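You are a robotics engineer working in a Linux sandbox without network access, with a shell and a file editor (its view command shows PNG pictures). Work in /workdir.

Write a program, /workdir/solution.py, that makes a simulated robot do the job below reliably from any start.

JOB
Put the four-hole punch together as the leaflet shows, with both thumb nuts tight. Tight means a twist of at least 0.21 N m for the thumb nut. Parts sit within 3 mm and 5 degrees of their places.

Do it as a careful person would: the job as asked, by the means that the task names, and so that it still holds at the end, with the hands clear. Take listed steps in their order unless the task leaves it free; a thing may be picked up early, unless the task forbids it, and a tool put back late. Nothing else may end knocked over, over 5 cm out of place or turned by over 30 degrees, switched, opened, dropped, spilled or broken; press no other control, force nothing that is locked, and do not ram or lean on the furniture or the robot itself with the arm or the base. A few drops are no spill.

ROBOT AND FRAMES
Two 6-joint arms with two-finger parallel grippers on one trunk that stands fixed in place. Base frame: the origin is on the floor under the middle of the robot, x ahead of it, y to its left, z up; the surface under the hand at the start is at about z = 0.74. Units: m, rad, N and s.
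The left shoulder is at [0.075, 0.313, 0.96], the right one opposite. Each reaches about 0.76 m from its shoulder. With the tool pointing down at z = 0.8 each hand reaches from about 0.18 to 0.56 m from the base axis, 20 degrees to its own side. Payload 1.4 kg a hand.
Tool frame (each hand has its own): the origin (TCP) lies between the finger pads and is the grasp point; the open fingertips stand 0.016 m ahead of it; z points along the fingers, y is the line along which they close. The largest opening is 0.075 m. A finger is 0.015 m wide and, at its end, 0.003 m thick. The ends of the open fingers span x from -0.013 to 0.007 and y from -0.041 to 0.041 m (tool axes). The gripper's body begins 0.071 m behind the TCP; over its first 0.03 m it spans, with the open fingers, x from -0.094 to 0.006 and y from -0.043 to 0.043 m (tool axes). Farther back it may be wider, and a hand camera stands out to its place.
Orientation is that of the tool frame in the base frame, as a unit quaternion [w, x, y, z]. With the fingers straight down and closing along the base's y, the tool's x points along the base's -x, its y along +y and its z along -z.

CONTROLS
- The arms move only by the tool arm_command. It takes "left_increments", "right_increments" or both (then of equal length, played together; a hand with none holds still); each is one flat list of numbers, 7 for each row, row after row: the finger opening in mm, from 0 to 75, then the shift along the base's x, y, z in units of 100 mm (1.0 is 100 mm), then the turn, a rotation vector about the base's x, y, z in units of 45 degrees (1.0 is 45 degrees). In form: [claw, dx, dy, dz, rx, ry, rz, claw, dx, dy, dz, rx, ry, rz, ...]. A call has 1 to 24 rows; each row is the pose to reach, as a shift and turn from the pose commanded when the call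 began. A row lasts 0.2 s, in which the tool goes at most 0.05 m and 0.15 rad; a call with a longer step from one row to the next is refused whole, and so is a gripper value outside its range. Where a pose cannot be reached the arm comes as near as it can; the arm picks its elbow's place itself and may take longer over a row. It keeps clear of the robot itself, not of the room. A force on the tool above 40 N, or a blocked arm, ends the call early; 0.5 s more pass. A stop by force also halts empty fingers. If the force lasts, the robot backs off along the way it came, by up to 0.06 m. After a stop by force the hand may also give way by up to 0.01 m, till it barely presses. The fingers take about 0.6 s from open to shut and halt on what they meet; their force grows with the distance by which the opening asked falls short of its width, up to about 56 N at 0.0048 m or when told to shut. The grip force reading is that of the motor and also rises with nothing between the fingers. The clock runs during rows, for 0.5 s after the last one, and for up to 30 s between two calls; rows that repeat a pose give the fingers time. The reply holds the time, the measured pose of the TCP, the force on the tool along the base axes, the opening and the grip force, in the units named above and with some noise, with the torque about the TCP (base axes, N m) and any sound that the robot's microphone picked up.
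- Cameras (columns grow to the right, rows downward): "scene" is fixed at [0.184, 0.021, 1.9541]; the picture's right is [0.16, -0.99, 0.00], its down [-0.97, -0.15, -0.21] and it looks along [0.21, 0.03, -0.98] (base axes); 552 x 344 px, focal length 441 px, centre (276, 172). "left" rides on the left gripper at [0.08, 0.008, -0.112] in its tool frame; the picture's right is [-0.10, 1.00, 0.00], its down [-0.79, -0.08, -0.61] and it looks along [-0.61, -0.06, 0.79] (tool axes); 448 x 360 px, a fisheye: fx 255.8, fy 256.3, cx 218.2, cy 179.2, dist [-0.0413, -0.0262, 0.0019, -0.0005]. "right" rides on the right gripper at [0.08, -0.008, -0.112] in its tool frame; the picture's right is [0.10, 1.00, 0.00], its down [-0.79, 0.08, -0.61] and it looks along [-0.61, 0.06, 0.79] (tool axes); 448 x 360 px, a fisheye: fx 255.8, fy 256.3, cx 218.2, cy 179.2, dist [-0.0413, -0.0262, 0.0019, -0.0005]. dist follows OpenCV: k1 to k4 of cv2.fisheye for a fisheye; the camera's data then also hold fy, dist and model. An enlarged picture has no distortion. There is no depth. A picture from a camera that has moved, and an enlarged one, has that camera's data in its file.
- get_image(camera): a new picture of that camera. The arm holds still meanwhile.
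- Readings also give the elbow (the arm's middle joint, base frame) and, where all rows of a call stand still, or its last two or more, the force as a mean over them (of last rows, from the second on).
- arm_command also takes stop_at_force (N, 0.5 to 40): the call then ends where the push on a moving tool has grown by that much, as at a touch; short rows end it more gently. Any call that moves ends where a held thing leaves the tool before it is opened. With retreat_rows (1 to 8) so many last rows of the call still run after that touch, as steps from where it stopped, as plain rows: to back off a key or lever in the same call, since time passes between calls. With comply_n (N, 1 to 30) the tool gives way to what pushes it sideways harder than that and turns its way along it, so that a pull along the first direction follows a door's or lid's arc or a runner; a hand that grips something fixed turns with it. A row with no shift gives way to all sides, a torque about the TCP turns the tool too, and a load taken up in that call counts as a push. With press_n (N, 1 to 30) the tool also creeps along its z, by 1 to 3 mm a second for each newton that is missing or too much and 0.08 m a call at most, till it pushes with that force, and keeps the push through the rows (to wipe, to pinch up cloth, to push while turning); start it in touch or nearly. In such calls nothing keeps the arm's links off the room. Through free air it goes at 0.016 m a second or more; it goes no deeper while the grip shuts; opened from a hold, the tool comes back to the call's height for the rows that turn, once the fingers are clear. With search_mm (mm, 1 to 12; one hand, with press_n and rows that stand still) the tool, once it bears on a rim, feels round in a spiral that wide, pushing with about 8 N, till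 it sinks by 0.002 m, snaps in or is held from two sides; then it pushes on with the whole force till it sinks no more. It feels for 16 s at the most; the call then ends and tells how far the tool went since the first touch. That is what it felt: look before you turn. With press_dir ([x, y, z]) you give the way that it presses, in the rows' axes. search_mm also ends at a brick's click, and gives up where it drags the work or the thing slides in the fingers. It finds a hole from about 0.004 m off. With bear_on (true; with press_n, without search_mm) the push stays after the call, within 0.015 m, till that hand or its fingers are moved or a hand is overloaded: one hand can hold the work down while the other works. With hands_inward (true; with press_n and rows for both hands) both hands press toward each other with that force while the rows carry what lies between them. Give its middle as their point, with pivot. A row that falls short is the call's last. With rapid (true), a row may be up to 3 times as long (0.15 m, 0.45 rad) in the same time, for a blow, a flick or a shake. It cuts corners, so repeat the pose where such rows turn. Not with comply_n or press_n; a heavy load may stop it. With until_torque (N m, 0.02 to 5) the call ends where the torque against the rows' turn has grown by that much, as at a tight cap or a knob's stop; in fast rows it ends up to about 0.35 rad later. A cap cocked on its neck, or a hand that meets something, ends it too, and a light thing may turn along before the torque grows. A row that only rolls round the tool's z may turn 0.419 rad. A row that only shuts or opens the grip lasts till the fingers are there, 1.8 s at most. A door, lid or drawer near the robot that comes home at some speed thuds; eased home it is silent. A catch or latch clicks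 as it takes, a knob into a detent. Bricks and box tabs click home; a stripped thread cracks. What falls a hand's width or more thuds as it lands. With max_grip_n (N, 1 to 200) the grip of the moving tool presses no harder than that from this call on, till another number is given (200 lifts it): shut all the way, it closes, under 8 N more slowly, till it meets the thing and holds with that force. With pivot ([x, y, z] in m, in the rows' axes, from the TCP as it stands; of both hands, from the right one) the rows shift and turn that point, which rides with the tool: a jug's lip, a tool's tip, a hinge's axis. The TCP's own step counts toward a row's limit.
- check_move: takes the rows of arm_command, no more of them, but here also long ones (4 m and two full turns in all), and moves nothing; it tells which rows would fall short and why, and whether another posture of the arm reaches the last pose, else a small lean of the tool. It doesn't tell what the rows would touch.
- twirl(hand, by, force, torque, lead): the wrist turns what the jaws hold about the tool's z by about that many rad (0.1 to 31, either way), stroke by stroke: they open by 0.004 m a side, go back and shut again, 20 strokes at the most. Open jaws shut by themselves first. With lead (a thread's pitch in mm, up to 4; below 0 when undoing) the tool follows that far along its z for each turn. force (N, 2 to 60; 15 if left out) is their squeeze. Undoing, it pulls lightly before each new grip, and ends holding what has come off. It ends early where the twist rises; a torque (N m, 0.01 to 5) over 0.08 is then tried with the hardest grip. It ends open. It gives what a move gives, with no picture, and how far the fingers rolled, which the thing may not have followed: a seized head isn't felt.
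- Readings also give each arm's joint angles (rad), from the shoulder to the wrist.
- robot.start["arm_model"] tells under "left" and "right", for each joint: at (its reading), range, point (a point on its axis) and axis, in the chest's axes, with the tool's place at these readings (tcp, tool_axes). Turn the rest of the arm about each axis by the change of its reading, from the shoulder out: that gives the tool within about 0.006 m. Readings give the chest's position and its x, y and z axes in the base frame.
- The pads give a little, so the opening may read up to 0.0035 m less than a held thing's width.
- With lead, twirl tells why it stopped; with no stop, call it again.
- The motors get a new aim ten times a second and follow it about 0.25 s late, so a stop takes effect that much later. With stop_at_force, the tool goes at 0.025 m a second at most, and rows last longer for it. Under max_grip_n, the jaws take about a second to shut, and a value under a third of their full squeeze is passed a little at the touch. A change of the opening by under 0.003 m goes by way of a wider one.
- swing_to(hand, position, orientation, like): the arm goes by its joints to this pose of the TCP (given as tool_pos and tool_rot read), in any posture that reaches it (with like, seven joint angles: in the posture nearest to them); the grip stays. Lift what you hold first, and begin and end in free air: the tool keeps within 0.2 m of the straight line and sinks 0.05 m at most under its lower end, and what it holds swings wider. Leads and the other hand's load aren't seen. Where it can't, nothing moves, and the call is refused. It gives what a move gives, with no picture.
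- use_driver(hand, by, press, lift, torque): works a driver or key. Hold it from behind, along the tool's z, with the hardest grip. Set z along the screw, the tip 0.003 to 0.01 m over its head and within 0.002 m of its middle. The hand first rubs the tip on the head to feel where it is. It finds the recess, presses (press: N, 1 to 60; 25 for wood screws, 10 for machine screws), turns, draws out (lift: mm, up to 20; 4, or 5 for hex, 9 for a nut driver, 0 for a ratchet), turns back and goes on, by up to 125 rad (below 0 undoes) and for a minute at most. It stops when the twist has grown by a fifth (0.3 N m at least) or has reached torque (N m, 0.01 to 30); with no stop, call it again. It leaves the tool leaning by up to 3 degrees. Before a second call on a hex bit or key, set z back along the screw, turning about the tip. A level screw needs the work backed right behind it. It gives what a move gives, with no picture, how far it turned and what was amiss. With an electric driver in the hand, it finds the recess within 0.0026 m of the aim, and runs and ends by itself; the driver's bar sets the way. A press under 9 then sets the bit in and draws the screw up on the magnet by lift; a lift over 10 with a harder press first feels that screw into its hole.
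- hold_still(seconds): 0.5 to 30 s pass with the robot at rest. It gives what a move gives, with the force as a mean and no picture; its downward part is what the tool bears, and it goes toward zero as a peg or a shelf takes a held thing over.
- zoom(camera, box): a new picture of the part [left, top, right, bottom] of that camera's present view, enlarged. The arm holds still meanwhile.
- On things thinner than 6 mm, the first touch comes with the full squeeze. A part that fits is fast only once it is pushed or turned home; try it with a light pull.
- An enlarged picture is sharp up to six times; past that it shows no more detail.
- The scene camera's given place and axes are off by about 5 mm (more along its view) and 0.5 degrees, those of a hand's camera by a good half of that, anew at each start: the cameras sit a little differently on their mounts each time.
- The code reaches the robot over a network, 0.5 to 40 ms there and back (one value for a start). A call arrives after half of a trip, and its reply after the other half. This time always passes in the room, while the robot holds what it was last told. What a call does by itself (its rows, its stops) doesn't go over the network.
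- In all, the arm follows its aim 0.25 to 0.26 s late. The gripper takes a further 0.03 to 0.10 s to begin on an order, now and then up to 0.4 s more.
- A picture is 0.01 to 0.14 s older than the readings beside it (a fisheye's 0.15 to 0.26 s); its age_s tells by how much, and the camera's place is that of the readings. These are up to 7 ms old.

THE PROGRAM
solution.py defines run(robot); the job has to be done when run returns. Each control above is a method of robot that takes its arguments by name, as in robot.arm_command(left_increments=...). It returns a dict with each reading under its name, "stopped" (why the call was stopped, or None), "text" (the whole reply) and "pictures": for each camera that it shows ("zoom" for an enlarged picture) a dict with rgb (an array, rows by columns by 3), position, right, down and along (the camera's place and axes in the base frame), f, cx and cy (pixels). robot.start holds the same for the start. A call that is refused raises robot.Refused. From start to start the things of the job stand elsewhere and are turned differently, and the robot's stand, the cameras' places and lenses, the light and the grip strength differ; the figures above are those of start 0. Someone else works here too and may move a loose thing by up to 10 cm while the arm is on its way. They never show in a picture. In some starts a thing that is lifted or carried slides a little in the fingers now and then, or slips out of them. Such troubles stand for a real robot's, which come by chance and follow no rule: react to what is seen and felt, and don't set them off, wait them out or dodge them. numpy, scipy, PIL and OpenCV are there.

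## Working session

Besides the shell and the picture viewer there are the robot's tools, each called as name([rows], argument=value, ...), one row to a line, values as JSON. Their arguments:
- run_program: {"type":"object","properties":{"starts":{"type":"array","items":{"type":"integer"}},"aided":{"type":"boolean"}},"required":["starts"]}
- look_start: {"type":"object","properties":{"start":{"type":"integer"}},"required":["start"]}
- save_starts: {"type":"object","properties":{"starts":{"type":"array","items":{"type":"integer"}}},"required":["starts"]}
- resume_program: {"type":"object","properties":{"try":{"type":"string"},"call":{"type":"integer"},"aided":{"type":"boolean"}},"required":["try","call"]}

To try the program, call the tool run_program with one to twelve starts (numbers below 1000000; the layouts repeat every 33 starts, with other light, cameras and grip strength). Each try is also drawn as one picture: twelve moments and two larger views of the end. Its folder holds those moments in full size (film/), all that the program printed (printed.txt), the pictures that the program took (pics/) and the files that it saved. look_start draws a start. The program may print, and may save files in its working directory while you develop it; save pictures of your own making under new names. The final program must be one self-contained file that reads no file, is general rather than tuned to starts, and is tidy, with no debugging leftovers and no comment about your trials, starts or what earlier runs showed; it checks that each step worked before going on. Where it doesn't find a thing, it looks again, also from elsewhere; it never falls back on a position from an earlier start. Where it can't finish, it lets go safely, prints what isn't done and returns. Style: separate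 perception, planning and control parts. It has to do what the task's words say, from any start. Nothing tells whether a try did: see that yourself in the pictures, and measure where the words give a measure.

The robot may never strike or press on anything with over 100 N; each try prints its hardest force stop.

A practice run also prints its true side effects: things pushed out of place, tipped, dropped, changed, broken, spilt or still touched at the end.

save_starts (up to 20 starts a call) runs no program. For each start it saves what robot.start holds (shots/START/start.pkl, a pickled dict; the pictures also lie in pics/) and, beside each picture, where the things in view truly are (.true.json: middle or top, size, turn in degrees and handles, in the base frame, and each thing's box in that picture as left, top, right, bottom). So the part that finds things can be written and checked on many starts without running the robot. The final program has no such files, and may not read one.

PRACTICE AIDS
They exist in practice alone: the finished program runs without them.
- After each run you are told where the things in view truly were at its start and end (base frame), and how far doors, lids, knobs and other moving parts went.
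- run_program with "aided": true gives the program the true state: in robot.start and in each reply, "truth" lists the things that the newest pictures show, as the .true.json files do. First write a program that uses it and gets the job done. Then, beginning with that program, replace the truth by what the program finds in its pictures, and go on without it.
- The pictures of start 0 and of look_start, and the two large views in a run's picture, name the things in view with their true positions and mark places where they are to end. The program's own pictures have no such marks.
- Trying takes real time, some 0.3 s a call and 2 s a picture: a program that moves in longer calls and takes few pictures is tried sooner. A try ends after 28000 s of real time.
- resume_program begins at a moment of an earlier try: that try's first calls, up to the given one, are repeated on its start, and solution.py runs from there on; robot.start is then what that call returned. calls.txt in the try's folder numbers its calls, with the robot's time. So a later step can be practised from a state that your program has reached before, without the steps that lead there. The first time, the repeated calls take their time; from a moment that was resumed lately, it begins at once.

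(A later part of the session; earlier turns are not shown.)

```bash
cd /workdir && cat src/i_handling.py | head -420
```

```text
from h_scene import *  #DBG


# =============================================================================
# The job: taking a part up and fitting it
# =============================================================================

@dataclass(frozen=True)
class Step:
    """A step of the leaflet: where along the base its parts go, and how high their lower faces then lie.

    A part first meets its seat at the depth above that.  If it doesn't go over the studs, its seat is
    shallow, and it first touches a face beside it: so far along and across the punch, and so high.
    """

    kind: Kind
    spots: tuple
    level: float
    depth: float
    beside: tuple = ()

    def seat(self, base, spot):
        """A seat's pose, given the pose of the base."""
        return base @ shift([spot * MM, 0, self.level])


STEPS = (Step(DIE, HOLES, 11 * MM, 7 * MM, (13, 0, 7)),
         Step(BED, (0,), 18 * MM, 48 * MM),
         Step(COLLAR, STUDS, 28 * MM, 38 * MM),
         Step(GUIDE, (0,), 40 * MM, 26 * MM),
         Step(NUT, STUDS, 56 * MM, 10 * MM),
         Step(SPRING, HOLES, 53 * MM, 3 * MM, (11, 0, 3)),
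         Step(PIN, HOLES, 42 * MM, 11 * MM, (21, 0, 14)),
         Step(HANDLE, (0,), 85 * MM, 6 * MM, (0, 7, 6)))


class Missing(Setback):
    """A part isn't where it was thought to be."""


class Misfit(Setback):
    """The punch isn't where it was thought to be, or doesn't take a part."""


class Handling:
    """One arm's dealings with one part, from taking it up to letting it go."""

    def __init__(self, scene, arm, thing):
        self.scene, self.arm, self.thing, self.kind = scene, arm, thing, thing.kind
        self.others = scene.besides(thing)
        self.relief = Relief(self.others)
        self.held, self.jolts = None, arm.jolts

    @property
    def carried(self):
        """The held part where it now is."""
        return Thing(self.kind, self.arm.tool @ self.held.place)

    @property
    def holding(self):
        return self.arm.grip == 0 and -6 * MM < self.arm.opening - self.kind.width < 1.5 * MM

    def opening_at(self, tool):
        return opening_for(self.arm.model, self.relief, tool, self.kind)

    def approach(self, tool):
        """Look at the part on the way down to a tool pose, and return that pose for where the part truly is."""
        arm, thing = self.arm, self.thing
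        width = 75 * MM if self.kind.small else 0.4
        arm.travel(raised(tool, 0.1), Relief(self.scene.things), grip=OPEN)
        shots = [arm.look(thing.middle, width)]
        hover = next(height for height in np.arange(HOVER, 0.11, 0.01) if height > 0.09 or Relief(
            self.scene.things).room(arm.model, raised(tool, height)[None], OPEN)[0] > 2 * MM)
        arm.glide(raised(tool, hover), 0.12)
        shots.append(arm.look(thing.middle, width))
        keep('pre', shots, kind=self.kind.name, place=thing.place)  #DBG
        place = (small_part_closely if self.kind.small else bar_closely)(views_of(shots), thing, self.others)
        show('pre', views_of(shots), [Thing(self.kind, thing.place if place is None else place)])  #DBG
        if place is None and self.scene.doubts(thing):
            return tool
        middle = thing.middle
        if place is None:
            if not (self.kind.small and self.look_around(tool)):
                raise Missing(f"the {self.kind.name} has gone from its place", thing)
            self.scene.vacated.append(middle)
        else:
            motion = place @ inverse(thing.place)
            log(' delta', twist_between(thing.place, place) * 1e3, truth_near(Thing(self.kind, place)))  #DBG
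            thing.place = place
            if np.linalg.norm(turn_vector(motion)) < 0.2 and np.linalg.norm(thing.middle - middle) < 12 * MM:
                return motion @ tool
        raise Setback(f"the {self.kind.name} lies differently")

    def look_around(self, tool):
        """Look for a small part that may have got a little way from a tool pose; True if it is found."""
        arm, thing = self.arm, self.thing
        arm.pause(1.0)
        shots = [arm.look(thing.middle, 0.2)]
        arm.glide(raised(tool, 0.11))
        shots.append(arm.look(thing.middle, 0.24))
        keep('around', shots, kind=self.kind.name, place=thing.place, things=[(t.kind.name, t.place, t.seated) for t in self.others]); DBG['n'] += 1  #DBG
        for part in find_small_parts(shots, self.others, {self.kind: 1}, self.scene.chances()):
            log(' around', (part.middle - thing.middle) * 1e3, 'tilt %.0f' % np.degrees(part.tilt), truth_near(part))  #DBG
            thing.place = part.place
            return True
        return False

    def is_on_thread(self):
        """Whether the gripped part is a thumb nut that has already taken on its stud."""
        middle = carry(inverse(self.scene.base.place), self.carried.middle)
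        near = np.hypot(abs(middle[0]) - max(STUDS) * MM, middle[1]) < 30 * MM
        return self.kind is NUT and near and self.arm.is_held_back()

    def take(self, tool):
        """Grip the part and lift it; False if it is fast on its thread and is left there."""
        arm = self.arm
        opening = self.opening_at(tool)
        tool = self.approach(tool)
        arm.glide(raised(tool, 25 * MM), settle=True, grip=opening)
        arm.land(tool, 0.05)
        arm.set_grip(0)
        log(' closed', arm.opening, arm.reading('gripper_force'), 'miss', twist_between(arm.tool, tool) * 1e3)  #DBG
        if not self.holding:
            raise Missing(f"the fingers missed the {self.kind.name}", self.thing)
        self.held = Thing(self.kind, inverse(arm.tool) @ self.thing.place)
        self.held.place[1, 3] -= self.held.bulk[1]
        if self.is_on_thread():
            self.let_go()
            return False
        arm.burden = self.kind.weight
        arm.rise(30 * MM)
        self.look_in_hand(first=True)
        return True

    def rake(self, stroke):
        """Draw the part along with the shut fingertips, and see how far it has come."""
        arm = self.arm
        tool = self.approach(stroke.tool)
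        arm.set_grip(0)
        arm.glide(raised(tool, 15 * MM), settle=True)
        arm.land(tool, 0.03, stroke.press)
        log(' down', twist_between(arm.goal, arm.tool) * 1e3, arm.reading('wrist_force'), 'press', stroke.press)  #DBG
        arm.trace(shift(np.outer(np.linspace(0, 1, 21)[1:], stroke.way)) @ tool, -stroke.press * UP)
        log(' raked', stroke.way * 1e3, twist_between(arm.goal, arm.tool) * 1e3, arm.reading('wrist_force'))  #DBG
        self.thing.place = shift(stroke.way - 6 * MM * unit(stroke.way)) @ self.thing.place
        tool = shift(-3 * MM * unit(stroke.way)) @ arm.goal
        arm.land(raised(tool, 12 * MM))
        arm.rise(HOVER, grip=OPEN)
        if self.kind.small:
            self.look_around(tool)

    def look_in_hand(self, first=False):
        """See how the part sits in the fingers; a bar is seen too roughly to tell that it has moved a little."""
        if not self.holding:
            raise Setback(f"the {self.kind.name} has slipped from the fingers")
        width = 2.2 * max(self.kind.width, 0.6 * self.kind.shape.height) + 10 * MM if self.kind.small else 0.3
        shot = self.arm.look(self.carried.middle, width)
        keep('held', [shot], kind=self.kind.name, place=self.held.place)  #DBG
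        fit = pose_in_hand(shot, self.held)
        log(' held', self.held.middle * 1e3, twist_between(self.held.place, fit.place) * 1e3, '%.2f' % fit.share, truth_near(Thing(self.kind, shot.tool @ fit.place)))  #DBG
        moved = np.linalg.norm(main_axis(Thing(self.kind, fit.place)) - main_axis(self.held), axis=1).max()
        if fit.share > 0.4 and (first or self.kind.small or moved > 4 * MM):
            self.held.place = fit.place

    def tool_for(self, station):
        cost, tool = setting_down(self.arm.model, self.relief, self.held, station)
        if np.isinf(cost):
            raise Setback(f"the {self.kind.name} can't be put down as it is held")
        return tool

    def bring(self, tool):
        """Carry the part to a tool pose."""
        self.arm.travel(tool, self.relief, self.held, settle=not self.kind.small)
        if not self.kind.small:
            self.arm.balance()

    def let_go(self):
        self.thing.place, self.held = self.carried.place, None
        self.arm.release(self.opening_at(self.arm.goal))
        self.arm.rise(HOVER)

    def put_aside(self, station):
        """Set the part down on the table."""
        self.bring(raised(self.tool_for(station), 25 * MM))
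        self.look_in_hand()
        tool = self.tool_for(station)
        self.arm.glide(raised(tool, 8 * MM), settle=self.kind is PIN)
        self.arm.land(raised(tool, -3 * MM), 0.025, 1.0)
        self.let_go()
        self.thing.place = min(station.place @ symmetries(self.kind),
                               key=lambda place: np.linalg.norm(twist_between(place, self.thing.place)))

    def give_up(self):
        """Put the part on the table if it is still held, or leave it if it won't come; then lift the empty hand."""
        arm = self.arm
        if self.held and self.holding:
            if arm.jolts - self.jolts > 1 or self.is_on_thread():
                self.let_go()
                return
            arm.rise(max(0, TABLE + 95 * MM - self.carried.corners[:, 2].min()), 0.04)
            self.look_in_hand()
            station = Planner([arm.model], self.thing, self.others, self.scene.bare).way_out(arm.model, self.held)
            if station is None:
                raise Unfinished(f"there is no room to put the {self.kind.name} down")
            self.put_aside(station)
            return
        if self.held:
            log(' lost at', self.carried.middle * 1e3, 'from', self.thing.middle * 1e3, 'opening', arm.opening)  #DBG
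            self.thing.place, self.held = resting(self.carried, self.others), None
        arm.release(min(OPEN, max(arm.grip, self.kind.width + 8 * MM)))
        arm.rise(max(0, TABLE + 0.13 - arm.goal[2, 3]))


class Checking:
    """One arm looks at the punch, and at a part that belongs on one of its seats."""

    def __init__(self, scene, arm, thing, step, spot):
        self.scene, self.arm, self.thing, self.step, self.spot = scene, arm, thing, step, spot
        self.kind = step.kind
        self.punch = as_one([part for part in scene.punch if part is not thing])

    @property
    def seat(self):
        return self.step.seat(self.punch.place, self.spot)

    def look_at_punch(self, point, width, reach, hiding=(), with_parts=()):
        """See where the punch lies from here; return the shot, or None if the punch isn't seen."""
        shot = self.arm.look(point, width)
        keep('ref', [shot], kind=self.kind.name, place=self.punch.place, hiding=[(t.kind.name, t.place) for t in hiding], punch=[(t.kind.name, t.place) for t in self.scene.punch if t is not self.thing])  #DBG
        fit = locate_punch(shot.views(), as_one([self.punch, *with_parts]).shape, self.punch.place, reach, hiding)
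        show('ref', shot.views(), [Thing(self.punch.kind, fit.place)] + list(hiding), '%.2f' % fit.share)  #DBG
        log(' ref %.2f %.0f' % (fit.share, fit.length * 1e3), twist_between(self.seat, self.step.seat(fit.place, self.spot)) * 1e3)  #DBG
        if fit.share < 0.45:
            return None
        self.punch.place = fit.place
        return shot

    def view_from_here(self):
        """The views of the seat, with their cameras placed in the punch's frame.

        A view may show little of the punch but its long edges, so a small part helps to place it,
        and a bar on the studs helps to place it lengthwise.
        """
        part = Thing(self.kind, self.seat)
        if self.kind.small:
            shot = self.look_at_punch(part.middle, 0.14, 7 * MM, with_parts=[part])
        else:
            shot = self.look_at_punch(part.middle, 0.4, 7 * MM, hiding=[part])
        if not shot:
            return []
        if not (self.kind.small or self.step.beside):
            whole = as_one([self.punch, Thing(self.kind, self.seat)])
            fit = locate_punch(shot.views(), whole.shape, whole.place, 3 * MM)
            slide = carry(inverse(whole.place), fit.place[:3, 3])[0] * (fit.share > 0.55)
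            log(' lengthwise %.2f %.1f' % (fit.share, slide * 1e3))  #DBG
            self.punch.place = self.punch.place @ shift([slide, 0, 0])
        return [view.moved(inverse(self.punch.place)) for view in shot.views()]

    def next_lookout(self, views):
        eyes = [carry(self.punch.place, view.eye) for view in views]
        return lookout(self.arm.model, Relief(self.scene.things), self.arm.goal, Thing(self.kind, self.seat),
                       self.seat[:3, 1], eyes)

    def part_in(self, views):
        """The part as the views show it in the punch's frame, whether it sits, and how well it is seen."""
        seated = Thing(self.kind, self.step.seat(pose(), self.spot))
        heights = np.arange(-28 * MM if self.kind is PIN else 0, self.step.depth + 3 * MM, 2 * MM)
        fit = on_or_off_seat(views, seated, [Thing(self.punch.kind, pose())], heights)
        part = Thing(self.kind, fit.place)
        dump('done%04d' % (DBG['n'] + 1), dict(views=[(v.rgb, v.focal, v.centre, v.camera, v.masked) for v in views], kind=self.kind.name, spot=self.spot, punch=[(t.kind.name, inverse(self.scene.base.place) @ t.place) for t in self.scene.punch if t is not self.thing], truth=DBG['robot'].truth)); n = show('done', views, [part], '%.2f' % fit.share)  #DBG
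        log(' done', self.kind.name, n, len(views), '%.2f' % fit.share, twist_between(seated.place, fit.place) * 1e3, sits_like(part, seated), truth_near(Thing(self.kind, self.punch.place @ fit.place)))  #DBG
        return part, sits_like(part, seated), fit.share

    def check(self, views):
        """Make sure that the part lies on its seat, by views from two sides, and from a third if in doubt."""
        part, sits, share = None, False, 0.0
        for _ in range(3):
            cost, tool = self.next_lookout(views)
            if np.isfinite(cost):
                self.arm.travel(tool, Relief(self.scene.things), grip=OPEN)
                views = views + self.view_from_here()
            if len(views) > 1:
                part, sits, share = self.part_in(views)
                if len(views) > 2 or (sits and share > 0.57):
                    break
        if not views:
            raise Misfit("the punch isn't seen")
        if share < 0.4:
            raise Missing(f"the {self.kind.name} isn't seen on its seat", self.thing)
        if sits:
            return
        self.thing.place = self.punch.place @ part.place
        raise Setback(f"the {self.kind.name} doesn't sit right")


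class Fitting(Checking):
    """Brings a held part onto its seat."""

    # For each try: by how much the aim lies farther from the camera, and the radius, push and drag of the rubbing.
    TRIES = ((0, 5 * MM, 3.0, 1.5), (2 * MM, 6 * MM, 3.5, 2.2), (-2 * MM, 4 * MM, 3.0, 0.8),
             (-3 * MM, 8 * MM, 3.5, 2.0), (3 * MM, 7 * MM, 4.5, 3.5))
    HANDLE_TRIES = tuple((farther * MM, 4 * MM, 3.0, 1.5) for farther in (0, 4, -4, 8, -8, 1.5, 12, -12))
    PLAY = 1.5 * MM
    SPRING_TOP = 37 * MM

    def __init__(self, handling, step, spot):
        super().__init__(handling.scene, handling.arm, handling.thing, step, spot)
        self.handling = handling
        self.on_studs = not step.beside

    @property
    def clear(self):
        """The height over the seat at which the part is clear of everything."""
        return self.SPRING_TOP + 6 * MM if self.kind is PIN else self.step.depth

    @property
    def inside(self):
        """The height over the seat below which the part has surely found its way in."""
        return self.step.depth - 8 * MM if self.on_studs else 0.6 * self.step.depth

    @property
    def sight_line(self):
        return unit(self.seat[:3, 3] - (self.arm.goal @ self.arm.model.mount)[:3, 3])

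    @property
    def away(self):
        """The level direction away from the camera; for a bar, along its length."""
        along = self.seat[:3, 0] * np.sign(self.seat[:3, 0] @ self.sight_line)
        return unit(self.sight_line * [1, 1, 0]) if self.kind.small else along

    def find_punch(self, point, width):
        """Look for the punch with the part in hand, more widely if need be."""
        for scale in (1, 2):
            if self.look_at_punch(point, scale * width, scale * 7 * MM, [self.handling.carried]):
                return
            self.arm.pause(1.0)
        raise Misfit("the punch isn't seen")

    def seated_pose(self, now):
        """The part's pose on its seat that takes the least turn from a present one."""
        if not self.kind.small:
            return min(self.seat @ symmetries(self.kind), key=lambda place: np.abs(twist_between(place, now)).sum())
        flipped = now[2, 2] < 0
        upright = rotation_onto(now[:3, 2], -UP if flipped else UP) @ now[:3, :3]
        return pose(upright, self.seat[:3, 3] + flipped * self.kind.shape.height * UP)

    def tool(self):
        """The tool pose that puts the part on its seat."""
        held = self.handling.held.place
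        return self.seated_pose(self.arm.goal @ held) @ inverse(held)

    def heights(self, part):
        """How far the part's two ends are above its seat, in the order of the studs."""
        ends = part.shape.middle + np.outer(STUDS, [not self.kind.small, 0, 0]) * MM
        ends = carry(inverse(self.seat) @ part.place, ends)
        return ends[ends[:, 0].argsort(), 2] - part.shape.middle[2]

    def gaps(self):
        """How far the held part's ends still are above its seat; a bar may have swung in the fingers."""
        if not (self.kind.small and self.handling.holding):
            self.handling.look_in_hand()
        log('  gap', self.heights(self.handling.carried) * 1e3, rel(self.arm, self.tool(), self.handling.held), self.arm.reading('wrist_force'))  #DBG
        return self.heights(self.handling.carried)

    def to_one_side(self, tool, along, across):
        """A tool pose shifted along and across the punch, to the side with more room; inward if both have it."""
        ways = np.outer([-1, 1] if self.spot > 0 else [1, -1], self.seat[:3, :2] @ [along, across])
        return roomiest(self.arm.model, self.handling.relief, shift(ways) @ tool, self.handling.held)

    def arrive(self):
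        """Bring the part over its seat; a bar, which would hide it, stops beside it first."""
        handling, seat = self.handling, self.seat
        hover = raised(handling.tool_for(Station(seat)), self.clear + 20 * MM)
        if self.kind.small:
            handling.bring(hover)
            return
        aside = self.to_one_side(hover, 0, 0.1)
        handling.bring(aside)
        self.find_punch(seat[:3, 3] + 0.1 * (aside - hover)[:3, 3], 0.3)
        self.arm.glide(raised(self.tool(), self.clear + 15 * MM), 0.12)

    def line_up(self):
        self.handling.look_in_hand()
        point = self.seat[:3, 3] + self.step.depth * UP
        if self.kind.small:
            self.find_punch(point, 0.16)
        elif self.kind is not BED:
            self.look_at_punch(point, 0.3, 2 * MM, [self.handling.carried])

    def beside_seat(self):
        """The tool pose at which the part would touch a face beside its seat, and that face's height."""
        along, across, height = np.multiply(self.step.beside, MM)
        return self.to_one_side(raised(self.tool(), height), along, across), height

    def sound(self):
        """Touch the face beside the seat with the part, and put the seat where that shows it to be.

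        A single picture errs mostly along its line of sight, so the seat moves partly along that.
        """
        arm, (touch, height) = self.arm, self.beside_seat()
        above = max(self.clear, height) - height + 9 * MM
        arm.follow(np.concatenate([line(arm.goal, raised(touch, above)),
                                   line(raised(touch, above), raised(touch, 8 * MM))]), 0.08)
        for beyond in (6 * MM, 11 * MM, 15 * MM):
            arm.land(raised(touch, -beyond), 0.025)
            misses = self.gaps() - height
            if misses.mean() > 3.5 * MM - beyond:
                break
        else:
            raise Misfit(f"the {self.kind.name} finds nothing beside its seat")
        arm.glide(raised(touch, misses.mean() + above))
        ray = self.sight_line
        slide = (misses.mean() + self.PLAY) * ray[2] / (ray[2] ** 2 + 0.8) * ray[:2] * self.kind.small
        log('  sound', misses * 1e3, 'ray', ray * 100, 'slide', slide * 1e3)  #DBG
        lean = -np.diff(misses)[0] / np.ptp(STUDS) / MM * self.seat[:3, 1]
        motion = twisted(self.seat, np.r_[lean, slide, misses.mean()]) @ inverse(self.seat)
        self.punch.place = motion @ self.punch.place

    def below(self, height):
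        """The tool pose straight under or over the present one that has the part so high over its seat."""
```

```bash
cd /workdir && sed -n 420,490p src/i_handling.py; cat src/j_nuts.py
```

```text
        """The tool pose straight under or over the present one that has the part so high over its seat."""
        tool, held = self.tool(), self.handling.held
        drift = self.handling.carried.middle - carry(tool @ held.place, held.shape.middle)
        return shift(np.r_[0.8 * drift[:2], height]) @ tool

    def sink(self):
        """Follow the part down for as long as it goes, and return the heights of its ends.

        Where it catches on the way down its studs, it is in turn rubbed lightly and wiggled ever more widely.
        """
        gaps, stalls, stuck = self.gaps(), 0, 0
        stride = 16 * MM if self.kind.small else 9 * MM
        lowest = -9 * MM if self.kind is PIN else -3 * MM
        while lowest + 5 * MM < (top := gaps.max()) < self.step.depth - 3 * MM:
            if stuck % 2:
                self.arm.feel(self.below(gaps.mean()), self.handling.carried.middle, 3 * MM, 1.0, 2.0,
                              0 if self.kind.small else 0.015, rows=23)
            goal = self.below(max(top - stride, lowest))
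            if self.on_studs:
                self.arm.wiggle(goal, (2 + 0.8 * stuck) * MM, 0.5, 23 if stuck else 0)
            else:
                self.arm.land(goal, 0.03, 0.5)
            gaps = self.gaps()
            stuck = stuck + 1 if top - gaps.max() < 3 * MM else 0
            stalls += stuck > 0
            if stuck and not (self.on_studs and 5 * MM < gaps.max() < self.inside and stalls < 8 and stuck < 5):
                break
        return gaps

    def find_way_in(self, farther, radius, press, drag):
        """Lower the part, and rub it about if it doesn't drop in at once; True once it is in its seat."""
        arm, depth = self.arm, self.step.depth
        home = shift(farther * self.away) @ self.tool()
        arm.glide(raised(home, self.clear + 6 * MM), settle=True)
        log('  settled', rel(arm, self.tool(), self.handling.held))  #DBG
        if self.kind is PIN:
            radius *= 0.6
            arm.land(raised(home, self.SPRING_TOP - 7 * MM), 0.02)
            if self.gaps().max() > self.SPRING_TOP - 3.5 * MM:
                return False
        arm.land(raised(home, depth - 7 * MM), 0.025, 0.5)
        gaps = self.sink()
        if (top := gaps.max()) > self.inside:
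            touch = raised(home, np.clip(top, depth - 6 * MM, depth + 6 * MM) if self.on_studs else depth)
            arm.feel(touch, self.handling.carried.middle, radius, press, drag, 0 if self.kind.small else 0.03)
            arm.land(self.below(min(top, depth + 6 * MM) - 7 * MM), 0.02, 0.5)
            gaps = self.sink()
        if self.kind is PIN and gaps.mean() < -5.5 * MM:
            raise Misfit("the pin finds no spring to rest on")
        return gaps.mean() < (6.5 * MM if self.on_studs else self.inside)

    def fit(self):
        self.arrive()
        for way in self.HANDLE_TRIES if self.kind is HANDLE else self.TRIES:
            self.line_up()
            if not self.on_studs:
                self.sound()
            if self.find_way_in(*way):
                self.handling.let_go()
                return
            self.arm.glide(self.below(self.clear + 20 * MM))
        self.arm.model.failures.append(self.tool())
        raise Misfit(f"the {self.kind.name} doesn't go into its seat")
from i_handling import *  #DBG


class Screwing(Fitting):
    """Starts a thumb nut on its stud, runs it down stroke by stroke, and tightens it."""

    LEAD = 1.25 * MM
    LEAST_TURNS, MOST_TURNS = 4.0, 11.0
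    # For each try: the aim's offset away from the camera and across that, and the radius of the rubbing, in mm.
    AIMS = ((1.5, -1.5, 2.5), (2.5, -3, 4), (0, 0, 4), (1.5, -1.5, 4), (3, 0.5, 3), (-1, -2.5, 4), (1, -1, 6),
            (-2, 1.5, 4), (4.5, -1.5, 4), (2, -2, 2.5), (1, -5, 4), (-3, -1, 5))
    WIDE = NUT.width + 16 * MM
    LIGHT_GRIP = 15
    # The joints' friction adds up to 0.1 N m to the twist that is read.
    AIMED_TWIST, LEAST_TWIST = 0.42, 0.34

    def __init__(self, handling, step, spot):
        super().__init__(handling, step, spot)
        self.tools, self.axis, self.turns = None, None, 0.0

    def stroke(self, tool):
        """The poses that a tool pose takes on the widest stroke about the stud, a quarter radian apart."""
        point = self.seat[:3, 3]
        first, last = widest_stroke(self.arm.model, self.handling.relief, tool, point, self.WIDE)
        if first - last < 0.5 or angle_between(tool[:3, 2], -UP) > 0.38:
            raise Setback("the thumb nut can't be turned as it is held")
        angles = np.linspace(first, last, 2 + int((first - last) / 0.25))
        return raised(spun(tool, point, angles), (angles - first) / (2 * np.pi) * self.LEAD)

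    @property
    def sweep(self):
        """The angle of the present stroke."""
        return np.linalg.norm(twist_between(self.tools[:-1], self.tools[1:])[:, :3], axis=1).sum()

    def arrive(self):
        tool = self.stroke(self.handling.tool_for(Station(self.seat)))[0]
        self.handling.bring(raised(tool, self.clear + 20 * MM))

    def beside_seat(self):
        """The nut's boss touches the stud's end when moved across the line of sight, where pictures err the least."""
        tool, depth = self.tool(), self.step.depth
        return shift(5 * MM * unit(tool[:3, 1] * [1, 1, 0]) + depth * UP) @ tool, depth

    def note(self, text):  #DBG
        a = self.arm; log('  nut', text, 'open %.1f' % (a.opening * 1e3), 'grip', a.reading('gripper_force'), 'moment', a.reading('moment'), 'tcp', (a.tool[:3, 3] - self.seat[:3, 3]) * 1e3, 'yaw %.1f' % np.degrees(yaw_of(a.tool)))  #DBG

    def turn_on(self, tools, radius):
        """Set the nut on the stud, rub it about if it doesn't drop on, and turn it through a stroke.

        True if a light pull then no longer lifts it.
        """
        arm = self.arm
        arm.follow(raised(tools[:1], 8 * MM), settle=True)
        try:
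            arm.land(tools[0], 0.02, 2.0)
            self.note('landed')  #DBG
            if self.gaps().mean() > self.step.depth - 1.7 * MM:
                arm.feel(tools[0], self.seat[:3, 3], radius, 2.0, 0.0, 0.11, rows=23 if radius < 3.5 * MM else 47)
            arm.trace(np.concatenate([line(a, b)[[4, 9]] for a, b in zip(tools, tools[1:])]), -2.0 * UP)
        except Stopped:
            if not self.handling.holding:
                raise
        self.note('turned %d' % len(tools)); self.gaps()  #DBG
        return arm.is_held_back()

    def start_thread(self):
        """Make the nut take on its thread.

        Leaves the stroke at a height at which the fingers hold the nut all the way down and clear the guide bar.
        """
        arm = self.arm
        for attempt, (farther, across, radius) in enumerate(np.multiply(self.AIMS, MM)):
            if attempt % 3 == 0:
                self.line_up()
                self.sound()
            stroke = self.stroke(self.tool())
            tools = shift(farther * self.away + across * np.cross(UP, self.away) + (self.step.depth - MM) * UP) @ stroke
            if self.turn_on(tools, radius):
                self.tools = self.with_tips_at(stroke, self.handling.carried.place[2, 3] + 3.2 * MM)
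                return
            now = np.linalg.norm(twist_between(arm.goal, tools), axis=1).argmin()
            arm.rise(6 * MM)
            arm.follow(raised(tools[now::-1], 21 * MM if attempt % 3 == 2 else 14 * MM))
        raise Misfit("the thumb nut doesn't take on its thread")

    @staticmethod
    def with_tips_at(stroke, level):
        return raised(stroke, level - carry(stroke[-1], Gripper.finger_skin(NUT.width))[:, 2].min())

    def turn_back(self, force):
        """Let the nut go, and grip it again at the start of a stroke."""
        arm, tools = self.arm, self.tools
        arm.release(self.WIDE)
        now = np.linalg.norm(twist_between(arm.goal, tools), axis=1).argmin()
        arm.play(arm.aims(np.concatenate([tools[now::-1], tools[:1]])), tools[0], rapid=True)
        arm.set_grip(0, max_grip_n=force)
        if not self.handling.holding:
            self.note('missed')  #DBG
            self.tools = raised(tools, 2 * MM if arm.opening > NUT.width else -2 * MM)
            raise Setback("the fingers missed the thumb nut on its stud")

    def run_down(self):
        """Turn the nut through a stroke with a light grip; False if the twist rose on the way."""
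        self.turn_back(self.LIGHT_GRIP)
        try:
            self.arm.play(self.arm.aims(self.tools[1:]), self.tools[-1], rapid=True, until_torque=0.2)
        except Stopped:
            self.note('stopped')  #DBG
            return False
        self.note('stroke')  #DBG
        self.turns += self.sweep / (2 * np.pi)
        return True

    def tighten(self):
        """Turn the nut in small steps with the hardest grip; True once the twist shows that it is tight."""
        arm, twists = self.arm, []
        self.turn_back(arm.FULL_GRIP)
        for tool in spun(self.tools[0], self.axis, -np.arange(0.04, min(self.sweep, 1.0), 0.04)):
            arm.play([arm.aims(tool)] * 2, tool)
            twists.append(arm.reading("moment")[2])
            if twists[-1] > self.AIMED_TWIST:
                break
        log('  twists', twists); self.note('tight')  #DBG
        return twists[-1] > self.AIMED_TWIST or np.mean(twists[-3:]) > self.LEAST_TWIST

    def screw_down(self):
        """Turn the nut stroke by stroke until it is tight, and lift the hand off it.

        If it comes tight far too soon, the fingers may have caught the guide bar, so they go on a little higher.
        """
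        tight, setbacks, lifts = False, 0, 0
        while not tight and setbacks < 8:
            try:
                if self.turns > self.MOST_TURNS or not self.run_down():
                    tight = self.tighten()
                    setbacks += not tight
            except Setback as setback:  #DBG
                log('  nut setback', setback.args[0]); setbacks += 1  #DBG
            except Setback:
                setbacks += 1
            if tight and self.turns < self.LEAST_TURNS and lifts < 2:
                self.tools, tight, lifts = raised(self.tools, 2 * MM), False, lifts + 1
        log('  nut turns %.1f' % self.turns)  #DBG
        self.arm.release(self.WIDE)
        self.arm.rise(HOVER)
        if not tight:
            raise Unfinished("a thumb nut doesn't come tight")

    def fit(self):
        if self.handling.held:
            self.arrive()
            self.start_thread()
        else:
            self.reach_for_nut()
        self.axis = self.seat[:3, 3]
        self.thing.place, self.handling.held = self.seat, None
        self.screw_down()

    def reach_for_nut(self):
        """Bring the open fingers around a nut that is already on its thread."""
        arm = self.arm
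        grips = symmetries(NUT) @ pose(tool_rotation(0, 0), [0, 0, 25 * MM])
        grip = grips[rate(arm.model, self.handling.relief, self.seat @ grips, NUT).argmin()]
        arm.travel(raised(self.stroke(self.seat @ grip)[0], HOVER), Relief(self.scene.things), grip=OPEN)
        if not self.view_from_here():
            raise Misfit("the punch isn't seen")
        self.return_to(self.with_tips_at(self.stroke(self.seat @ grip), self.seat[2, 3] + 8 * MM))

    def return_to(self, stroke):
        self.tools, self.turns = stroke, self.LEAST_TURNS
        self.arm.travel(raised(stroke[0], HOVER), Relief(self.scene.things), grip=OPEN)
        self.arm.glide(stroke[0], grip=self.WIDE)

    def check(self, views):
        """A nut that is seen to stand high is turned on; if it still isn't seen to be down, that is reported."""
        for last in (False, False, True):
            try:
                return super().check(views)
            except Setback as doubt:
                log('DOUBT', doubt.args[0])  #DBG
                if last:
                    return self.scene.remarks.append(doubt.args[0])
            self.return_to(raised(self.tools, 1.5 * MM))
            self.screw_down()
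            views = self.view_from_here()
```

```bash
cd /workdir && cat src/y_job.py src/z_run.py src/h_scene.py
```

```text
from j_nuts import *  #DBG


# =============================================================================
# The job: the leaflet's steps
# =============================================================================

class Job:
    """Works through the steps, and tries again after a setback."""

    MOST_MOVES = 14
    # Where a part of one kind doesn't fit, those of another kind are looked at again.
    RESTS_ON = {BED: DIE, GUIDE: COLLAR, PIN: SPRING, HANDLE: PIN}

    def __init__(self, scene):
        self.scene = scene
        self.handling = None
        self.tried = set()

    def part_on(self, step, spot):
        seat = step.seat(self.scene.base.place, spot)
        return next((thing for thing in self.scene.punch[1:] if np.allclose(thing.place, seat, atol=MM)), None)

    def seats(self, step):
        """The free seats of a step, by their spots."""
        return {spot: step.seat(self.scene.base.place, spot) for spot in step.spots if not self.part_on(step, spot)}

    def open_steps(self):
        return [step for step in STEPS if self.seats(step)]

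    def choose(self, step, goals):
        """The loose part that is the easiest to bring to a goal, and its first move or stroke.

        A part that lies loose on the punch comes first, as it may be in the way of the others.
        """
        scene = self.scene
        loose = [thing for thing in scene.all(step.kind) if not thing.seated]
        for thing in loose:
            scene.bed_down(thing)
        planners = [Planner([arm.model for arm in scene.arms], thing, scene.besides(thing), scene.bare)
                    for thing in loose]
        choices = [(planner.first_move(goals), planner.thing) for planner in planners]
        if not any(move for move, _ in choices):
            choices = [(planner.raking(), planner.thing) for planner in planners]
        if not any(move for move, _ in choices):
            raise Missing(f"no {step.kind.name} is within reach", *[planner.thing for planner in planners])
        return min((choice for choice in choices if choice[0]),
                   key=lambda choice: (not scene.base.floors_under(choice[1].middle, 0), choice[0].cost))

    def fit(self, step, spot):
        """Fit the held part and look at it; should it slip, it may still have dropped into its seat."""
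        handling = self.handling
        fitting = (Screwing if step.kind is NUT else Fitting)(handling, step, spot)
        self.tried.add((step, spot))
        try:
            fitting.fit()
        except Setback:
            if handling.holding or handling.held is None or step.kind is NUT:
                raise
            if np.linalg.norm((handling.carried.middle - fitting.seat[:3, 3])[:2]) > 15 * MM:
                raise
            handling.give_up()
        self.handling = None
        self.confirm(fitting, fitting.view_from_here())

    def confirm(self, checking, views):
        """Count a part as seated if pictures show it so, and follow the punch if they show that it has shifted."""
        scene, thing = self.scene, checking.thing
        thing.seated = False
        checking.check(views)
        if np.linalg.norm((checking.punch.bounds - as_one(scene.punch).bounds)[:, :2], axis=1).max() > 12 * MM:
            log('PUNCH MOVED', twist_between(scene.base.place, checking.punch.place) * 1e3)  #DBG
            scene.move_punch(checking.punch.place)
        thing.place, thing.seated = checking.step.seat(scene.base.place, checking.spot), True

    def inspect(self, thing, step, spot):
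        """Look at a seat and its part with the arm that gets there best."""
        checking = min((Checking(self.scene, arm, thing, step, spot) for arm in self.scene.arms),
                       key=lambda checking: checking.next_lookout([])[0])
        self.scene.clear_for(checking.arm.model)
        self.confirm(checking, [])

    def loose_over(self, step, spot):
        """A part of a step's kind that is thought to lie at a seat without sitting in it."""
        seated = Thing(step.kind, step.seat(self.scene.base.place, spot))
        return next((thing for thing in self.scene.all(step.kind)
                     if not thing.seated and np.linalg.norm((thing.middle - seated.middle)[:2]) < 15 * MM), None)

    def review(self, step):
        """Look again at the parts that those of a step are to rest on, where these don't hide them."""
        for earlier in STEPS:
            for spot in earlier.spots if earlier.kind is self.RESTS_ON.get(step.kind) else ():
                thing = self.part_on(earlier, spot)
                if thing and not (spot in step.spots and (self.part_on(step, spot) or self.loose_over(step, spot))):
                    self.inspect(thing, earlier, spot)

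    def search_seats(self, step):
        """Look again at the seats that were tried: a part that is missing, or thought to lie loose, may sit there."""
        for spot, seat in self.seats(step).items():
            loose = self.loose_over(step, spot)
            if (step, spot) in self.tried and (loose or step.kind in self.scene.missing()):
                thing = loose or Thing(step.kind, seat)
                self.scene.things = self.scene.besides(thing) + [thing]
                try:
                    self.inspect(thing, step, spot)
                except Setback as setback:
                    log('  search_seats', setback.args[0])  #DBG
                    if isinstance(setback, (Missing, Misfit)) and not loose:
                        self.scene.things.remove(thing)

    def move_one(self, step):
        """Bring one part nearer to a free seat; True if it now sits there."""
        goals = {spot: Station(seat, final=True) for spot, seat in self.seats(step).items()}
        move, thing = self.choose(step, list(goals.values()))
        arm = self.scene.clear_for(move.model)
        log('PICK', step.kind.name, arm.side, thing.middle * 1e3, 'tilt %.0f' % np.degrees(thing.tilt), 'cost %.1f' % move.cost, 'pitch %.0f' % np.degrees(angle_between(move.tool[:3, 2], -UP)), 'elbow %.2f' % arm.model.posture(move.tool)[2], 'rake' if isinstance(move, Stroke) else 'final' if move.station.final else 'relay')  #DBG
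        self.handling = Handling(self.scene, arm, thing)
        arm.model.failures.append(move.tool)
        if isinstance(move, Stroke):
            self.handling.rake(move)
        elif self.handling.take(move.tool):
            arm.model.failures.pop()
            if move.station.final:
                self.fit(step, next(spot for spot, goal in goals.items() if goal is move.station))
                log('SEATED', step.kind.name)  #DBG
            else:
                self.handling.put_aside(move.station)
        else:
            spot = STUDS[int(carry(inverse(self.scene.base.place), thing.middle)[0] > 0)]
            if spot not in goals:
                raise Missing("a thumb nut that was taken to be loose is screwed on", thing)
            self.fit(step, spot)
        self.handling = None
        return thing.seated

    def empty_hand(self):
        if self.handling:
            self.handling.give_up()
            self.handling = None

    def recover(self, setback):
        """Empty the hand after a setback, and look for what has gone."""
        self.empty_hand()
        step = self.open_steps()[0]
        if isinstance(setback, Missing):
            self.scene.search(step.kind, setback.args[1:])
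            self.search_seats(step)
        if isinstance(setback, Misfit):
            self.scene.find_punch()
            self.search_seats(step)
            self.review(step)

    def assemble(self):
        setback, moves = None, 0
        while self.open_steps():
            try:
                if setback:
                    self.recover(setback)
                setback = None
                moves = 0 if not self.open_steps() or self.move_one(self.open_steps()[0]) else moves + 1
            except Setback as trouble:
                log('SETBACK', trouble.args[0])  #DBG
                setback, moves = trouble, moves + 1
            if moves > self.MOST_MOVES:
                raise Unfinished(setback.args[0] if setback else "a part can't be brought to its seat")

    def stand_clear(self):
        """Put down whatever is held, and take both hands away from the punch."""
        for action in [self.empty_hand] * 2 + [lambda arm=arm: arm.park(Relief(self.scene.things))
                                               for arm in self.scene.arms]:
            try:
                action()
            except (Setback, Unfinished) as trouble:
                print(f"While standing clear: {trouble.args[0]}.")
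def run(robot):
    scene = Scene([Arm(robot, side) for side in ("left", "right")])
    robot, scene = begin(robot); log('start', which_start(robot) if robot.truth else '?')  #DBG
    job = Job(scene)
    try:
        scene.survey()
        checkpoint('survey', scene)  #DBG
        job.assemble()
    except (Setback, Unfinished) as trouble:
        log('FAILED', trouble.args[0])  #DBG
        left = ", ".join(step.kind.name for step in (job.open_steps() if scene.all(BASE) else STEPS))
        print(f"Not finished: {trouble.args[0]}. Still to be fitted: {left}.")
    else:
        print("The punch is put together, and both thumb nuts are tight.")
    for remark in scene.remarks:
        print(f"In doubt: {remark}.")
    job.stand_clear()
    log('END', 'peak', peak()); checkpoint('end', scene)  #DBG
from g_arm import *  #DBG


# =============================================================================
# The job: what lies where
# =============================================================================

class Unfinished(Exception):
    """The job can't be carried on."""


class Scene:
    """Keeps track of the things on the table by looking at them with the hands' cameras."""

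    # Bearing, radius, height, yaw and pitch of the poses from which an arm surveys its half of the table.
    VIEWPOINTS = ((0.9, 0.24, 0.9, -1.2, 0.2), (0.7, 0.24, 0.94, -0.6, 0.1), (0.5, 0.4, 0.94, -1.2, -0.1),
                  (0.5, 0.48, 0.9, -1.2, 0.3), (0.3, 0.52, 0.94, -0.6, 0.5), (0.3, 0.48, 0.94, 1.2, 0.5),
                  (0.3, 0.36, 0.94, 0.9, 0.1), (-0.2, 0.36, 0.9, 1.2, 0.2), (-0.2, 0.52, 0.94, 0.3, 0.5),
                  (-0.2, 0.44, 0.94, -1.2, 0.1), (-0.5, 0.48, 0.94, -0.9, 0.4), (-0.8, 0.32, 0.98, 0.9, -0.1))
    TILES = ((30, 30, 230, 230), (206, 30, 406, 230))
    MOST_SEARCHES = 3

    def __init__(self, arms):
        self.arms = arms
        self.things = [Thing(TRUNK, on_table(0, 0, 0))]
        self.bare = None
        self.vacated = []
        self.remarks = []
        self.rounds = dict.fromkeys(arms, 0)
        self.searches_in_vain = 0

    def all(self, *kinds):
        return [thing for thing in self.things if thing.kind in kinds]

    def besides(self, *things):
        return [thing for thing in self.things if thing not in things]

    @property
    def base(self):
        return self.all(BASE)[0]

    @property
    def punch(self):
        return [self.base] + [thing for thing in self.things if thing.seated]

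    def doubts(self, thing):
        """How often a part has been missed at a thing's place."""
        return sum(np.linalg.norm((point - thing.middle)[:2]) < 12 * MM for point in self.vacated)

    def bed_down(self, thing):
        """A part that is seen a little too low would leave the fingertips no room, so raise it onto its floor."""
        sunk = TABLE - thing.corners[:, 2].min()
        if thing.kind.small and abs(thing.place[2, 2]) < 0.5:
            sunk = Relief(self.besides(thing)).depths(thing.place[None], thing.shape.skin)[0, 0]
        thing.place = raised(thing.place, sunk if 0 < sunk < 7 * MM else 0.0)

    def chances(self):
        """How likely a part is at each place: on the table top and a little more, and less where one was missed."""
        chart = Chart(2 * MM)
        chances = np.float32(cv2.dilate(np.uint8(self.bare), chart.disc(10 * MM)))
        for point in self.vacated:
            chances *= 1 - 0.55 * cv2.circle(0 * chances, chart.pixels(point).astype(int).tolist(), 7, 1, -1)
        return chances * (chances > 0.05)

    def first_shots(self, arm):
        """Survey an arm's half of the table, and find its camera's mount and its wrist's offsets."""
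        shots, mounted = [], False
        for viewpoint in self.VIEWPOINTS:
            arm.swing(arm.pose_at(*viewpoint))
            if not mounted:
                arm.set_grip(55 * MM)
                arm.pause()
                mounted = fit_mount(arm.look(arm.tool[:3, 3], 90 * MM))
                arm.set_grip(OPEN)
            arm.pause()
            shots.append(arm.shoot(self.TILES))
        arm.swing(arm.rest)
        arm.model.table = table_colour(views_of(shots))
        align_wrist(arm.model, shots)
        return shots

    def survey(self):
        """Find everything, and the arms' errors with it."""
        for arm in self.arms:
            arm.swing(arm.rest)
        shots = [shot for arm in self.arms for shot in self.first_shots(arm)]
        models = [arm.model for arm in self.arms]
        self.things += find_coloured_bars(models, shots, self.things)
        if not self.all(BASE):
            raise Unfinished("the base isn't seen")
        self.bare = bare_table(shots)
        self.things += filter(None, [find_leaflet(shots, self.things)])
        self.things += filter(None, [find_bar(shots, GUIDE, self.things, self.bare, heights=[0])])
        calibrate(models, sight(shots, self.all(*BARS), 6 * MM))
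        self.things += find_racks(shots, self.things)
        self.things += find_small_parts(shots, self.things, self.missing(), self.chances())
        for t in self.things: log('thing', t.kind.name, t.middle * 1e3, 'yaw %.0f tilt %.0f' % (np.degrees(yaw_of(t.place)), np.degrees(t.tilt)))  #DBG
        for a in self.arms: log('errors', a.model.errors * 1e3)  #DBG

    def clear_for(self, model):
        """Take the other arm out of the way of the one with this model, and return the latter."""
        arm, other = self.arms if self.arms[0].model is model else self.arms[::-1]
        other.park(Relief(self.things))
        return arm

    def look_round(self, arm):
        """Survey an arm's half of the table again, each time from somewhat other poses."""
        shots, relief = [], Relief(self.things)
        self.rounds[arm] += 1
        change = np.outer([np.sin(2.2 * (self.rounds[arm] - 1)), 0], [0.12, 0, 0, 0.5, 0])
        self.clear_for(arm.model)
        arm.travel(arm.pose_at(*self.VIEWPOINTS[0]), relief, grip=OPEN)
        for viewpoint in self.VIEWPOINTS:
            tools = np.array([arm.pose_at(*varied) for varied in viewpoint + change])
            fine = (strain(arm.model, tools) < 4) & (relief.room(arm.model, tools, OPEN) >= 10 * MM)
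            arm.swing(tools[0 if fine[0] else 1])
            arm.pause()
            shots.append(arm.shoot(self.TILES))
        return shots

    def missing(self):
        """How many of each kind of part are not accounted for."""
        counts = {kind: kind.count - len(self.all(kind)) for kind in BARS + SMALL_PARTS}
        return {kind: count for kind, count in counts.items() if count}

    def arms_nearest(self, thing):
        return sorted(self.arms, key=lambda arm: -arm.outward * thing.middle[1])

    def search(self, kind, gone):
        """Forget the parts that have gone, and look for all that are missing until those of a kind turn up."""
        gone, shots = [thing for thing in gone if thing in self.things], []
        self.vacated += [thing.middle for thing in gone]
        kinds = {kind} | {thing.kind for thing in gone}
        if self.searches_in_vain >= self.MOST_SEARCHES:
            raise Unfinished(f"a {kind.name} isn't found")
        self.searches_in_vain += 1
        for arm in self.arms_nearest((gone or [self.base])[0]):
            shots += self.look_round(arm)
            self.things = self.besides(*gone)
            known = list(self.things)
            keep('search', shots, things=[(t.kind.name, t.place, t.seated) for t in self.things]); DBG['n'] += 1; before = list(self.things)  #DBG
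            for bar in BARS:
                if bar in self.missing():
                    hints = [thing.place for thing in gone if thing.kind is bar]
                    self.things += filter(None, [find_bar(shots, bar, self.things, self.bare, hints=hints)])
            self.things += find_small_parts(shots, self.things, self.missing(), self.chances())
            for t in self.besides(*before): log('found', t.kind.name, t.middle * 1e3, 'tilt %.0f' % np.degrees(t.tilt), truth_near(t))  #DBG
            if self.besides(*known):
                self.searches_in_vain = 0
            if not kinds & set(self.missing()):
                return

    def move_punch(self, place):
        motion = on_table(*place[:2, 3], yaw_of(place)) @ inverse(self.base.place)
        for thing in self.punch:
            thing.place = motion @ thing.place

    def find_punch(self):
        """Look where the punch stands now."""
        punch, shots = self.punch, []
        for arm in self.arms_nearest(self.base):
            shots += self.look_round(arm)
            keep('punch', shots, things=[(t.kind.name, t.place, t.seated) for t in self.things]); DBG['n'] += 1  #DBG
            place = find_punch(shots, punch, self.besides(*punch), self.bare)
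            if place is not None:
                self.move_punch(place)
                return
```

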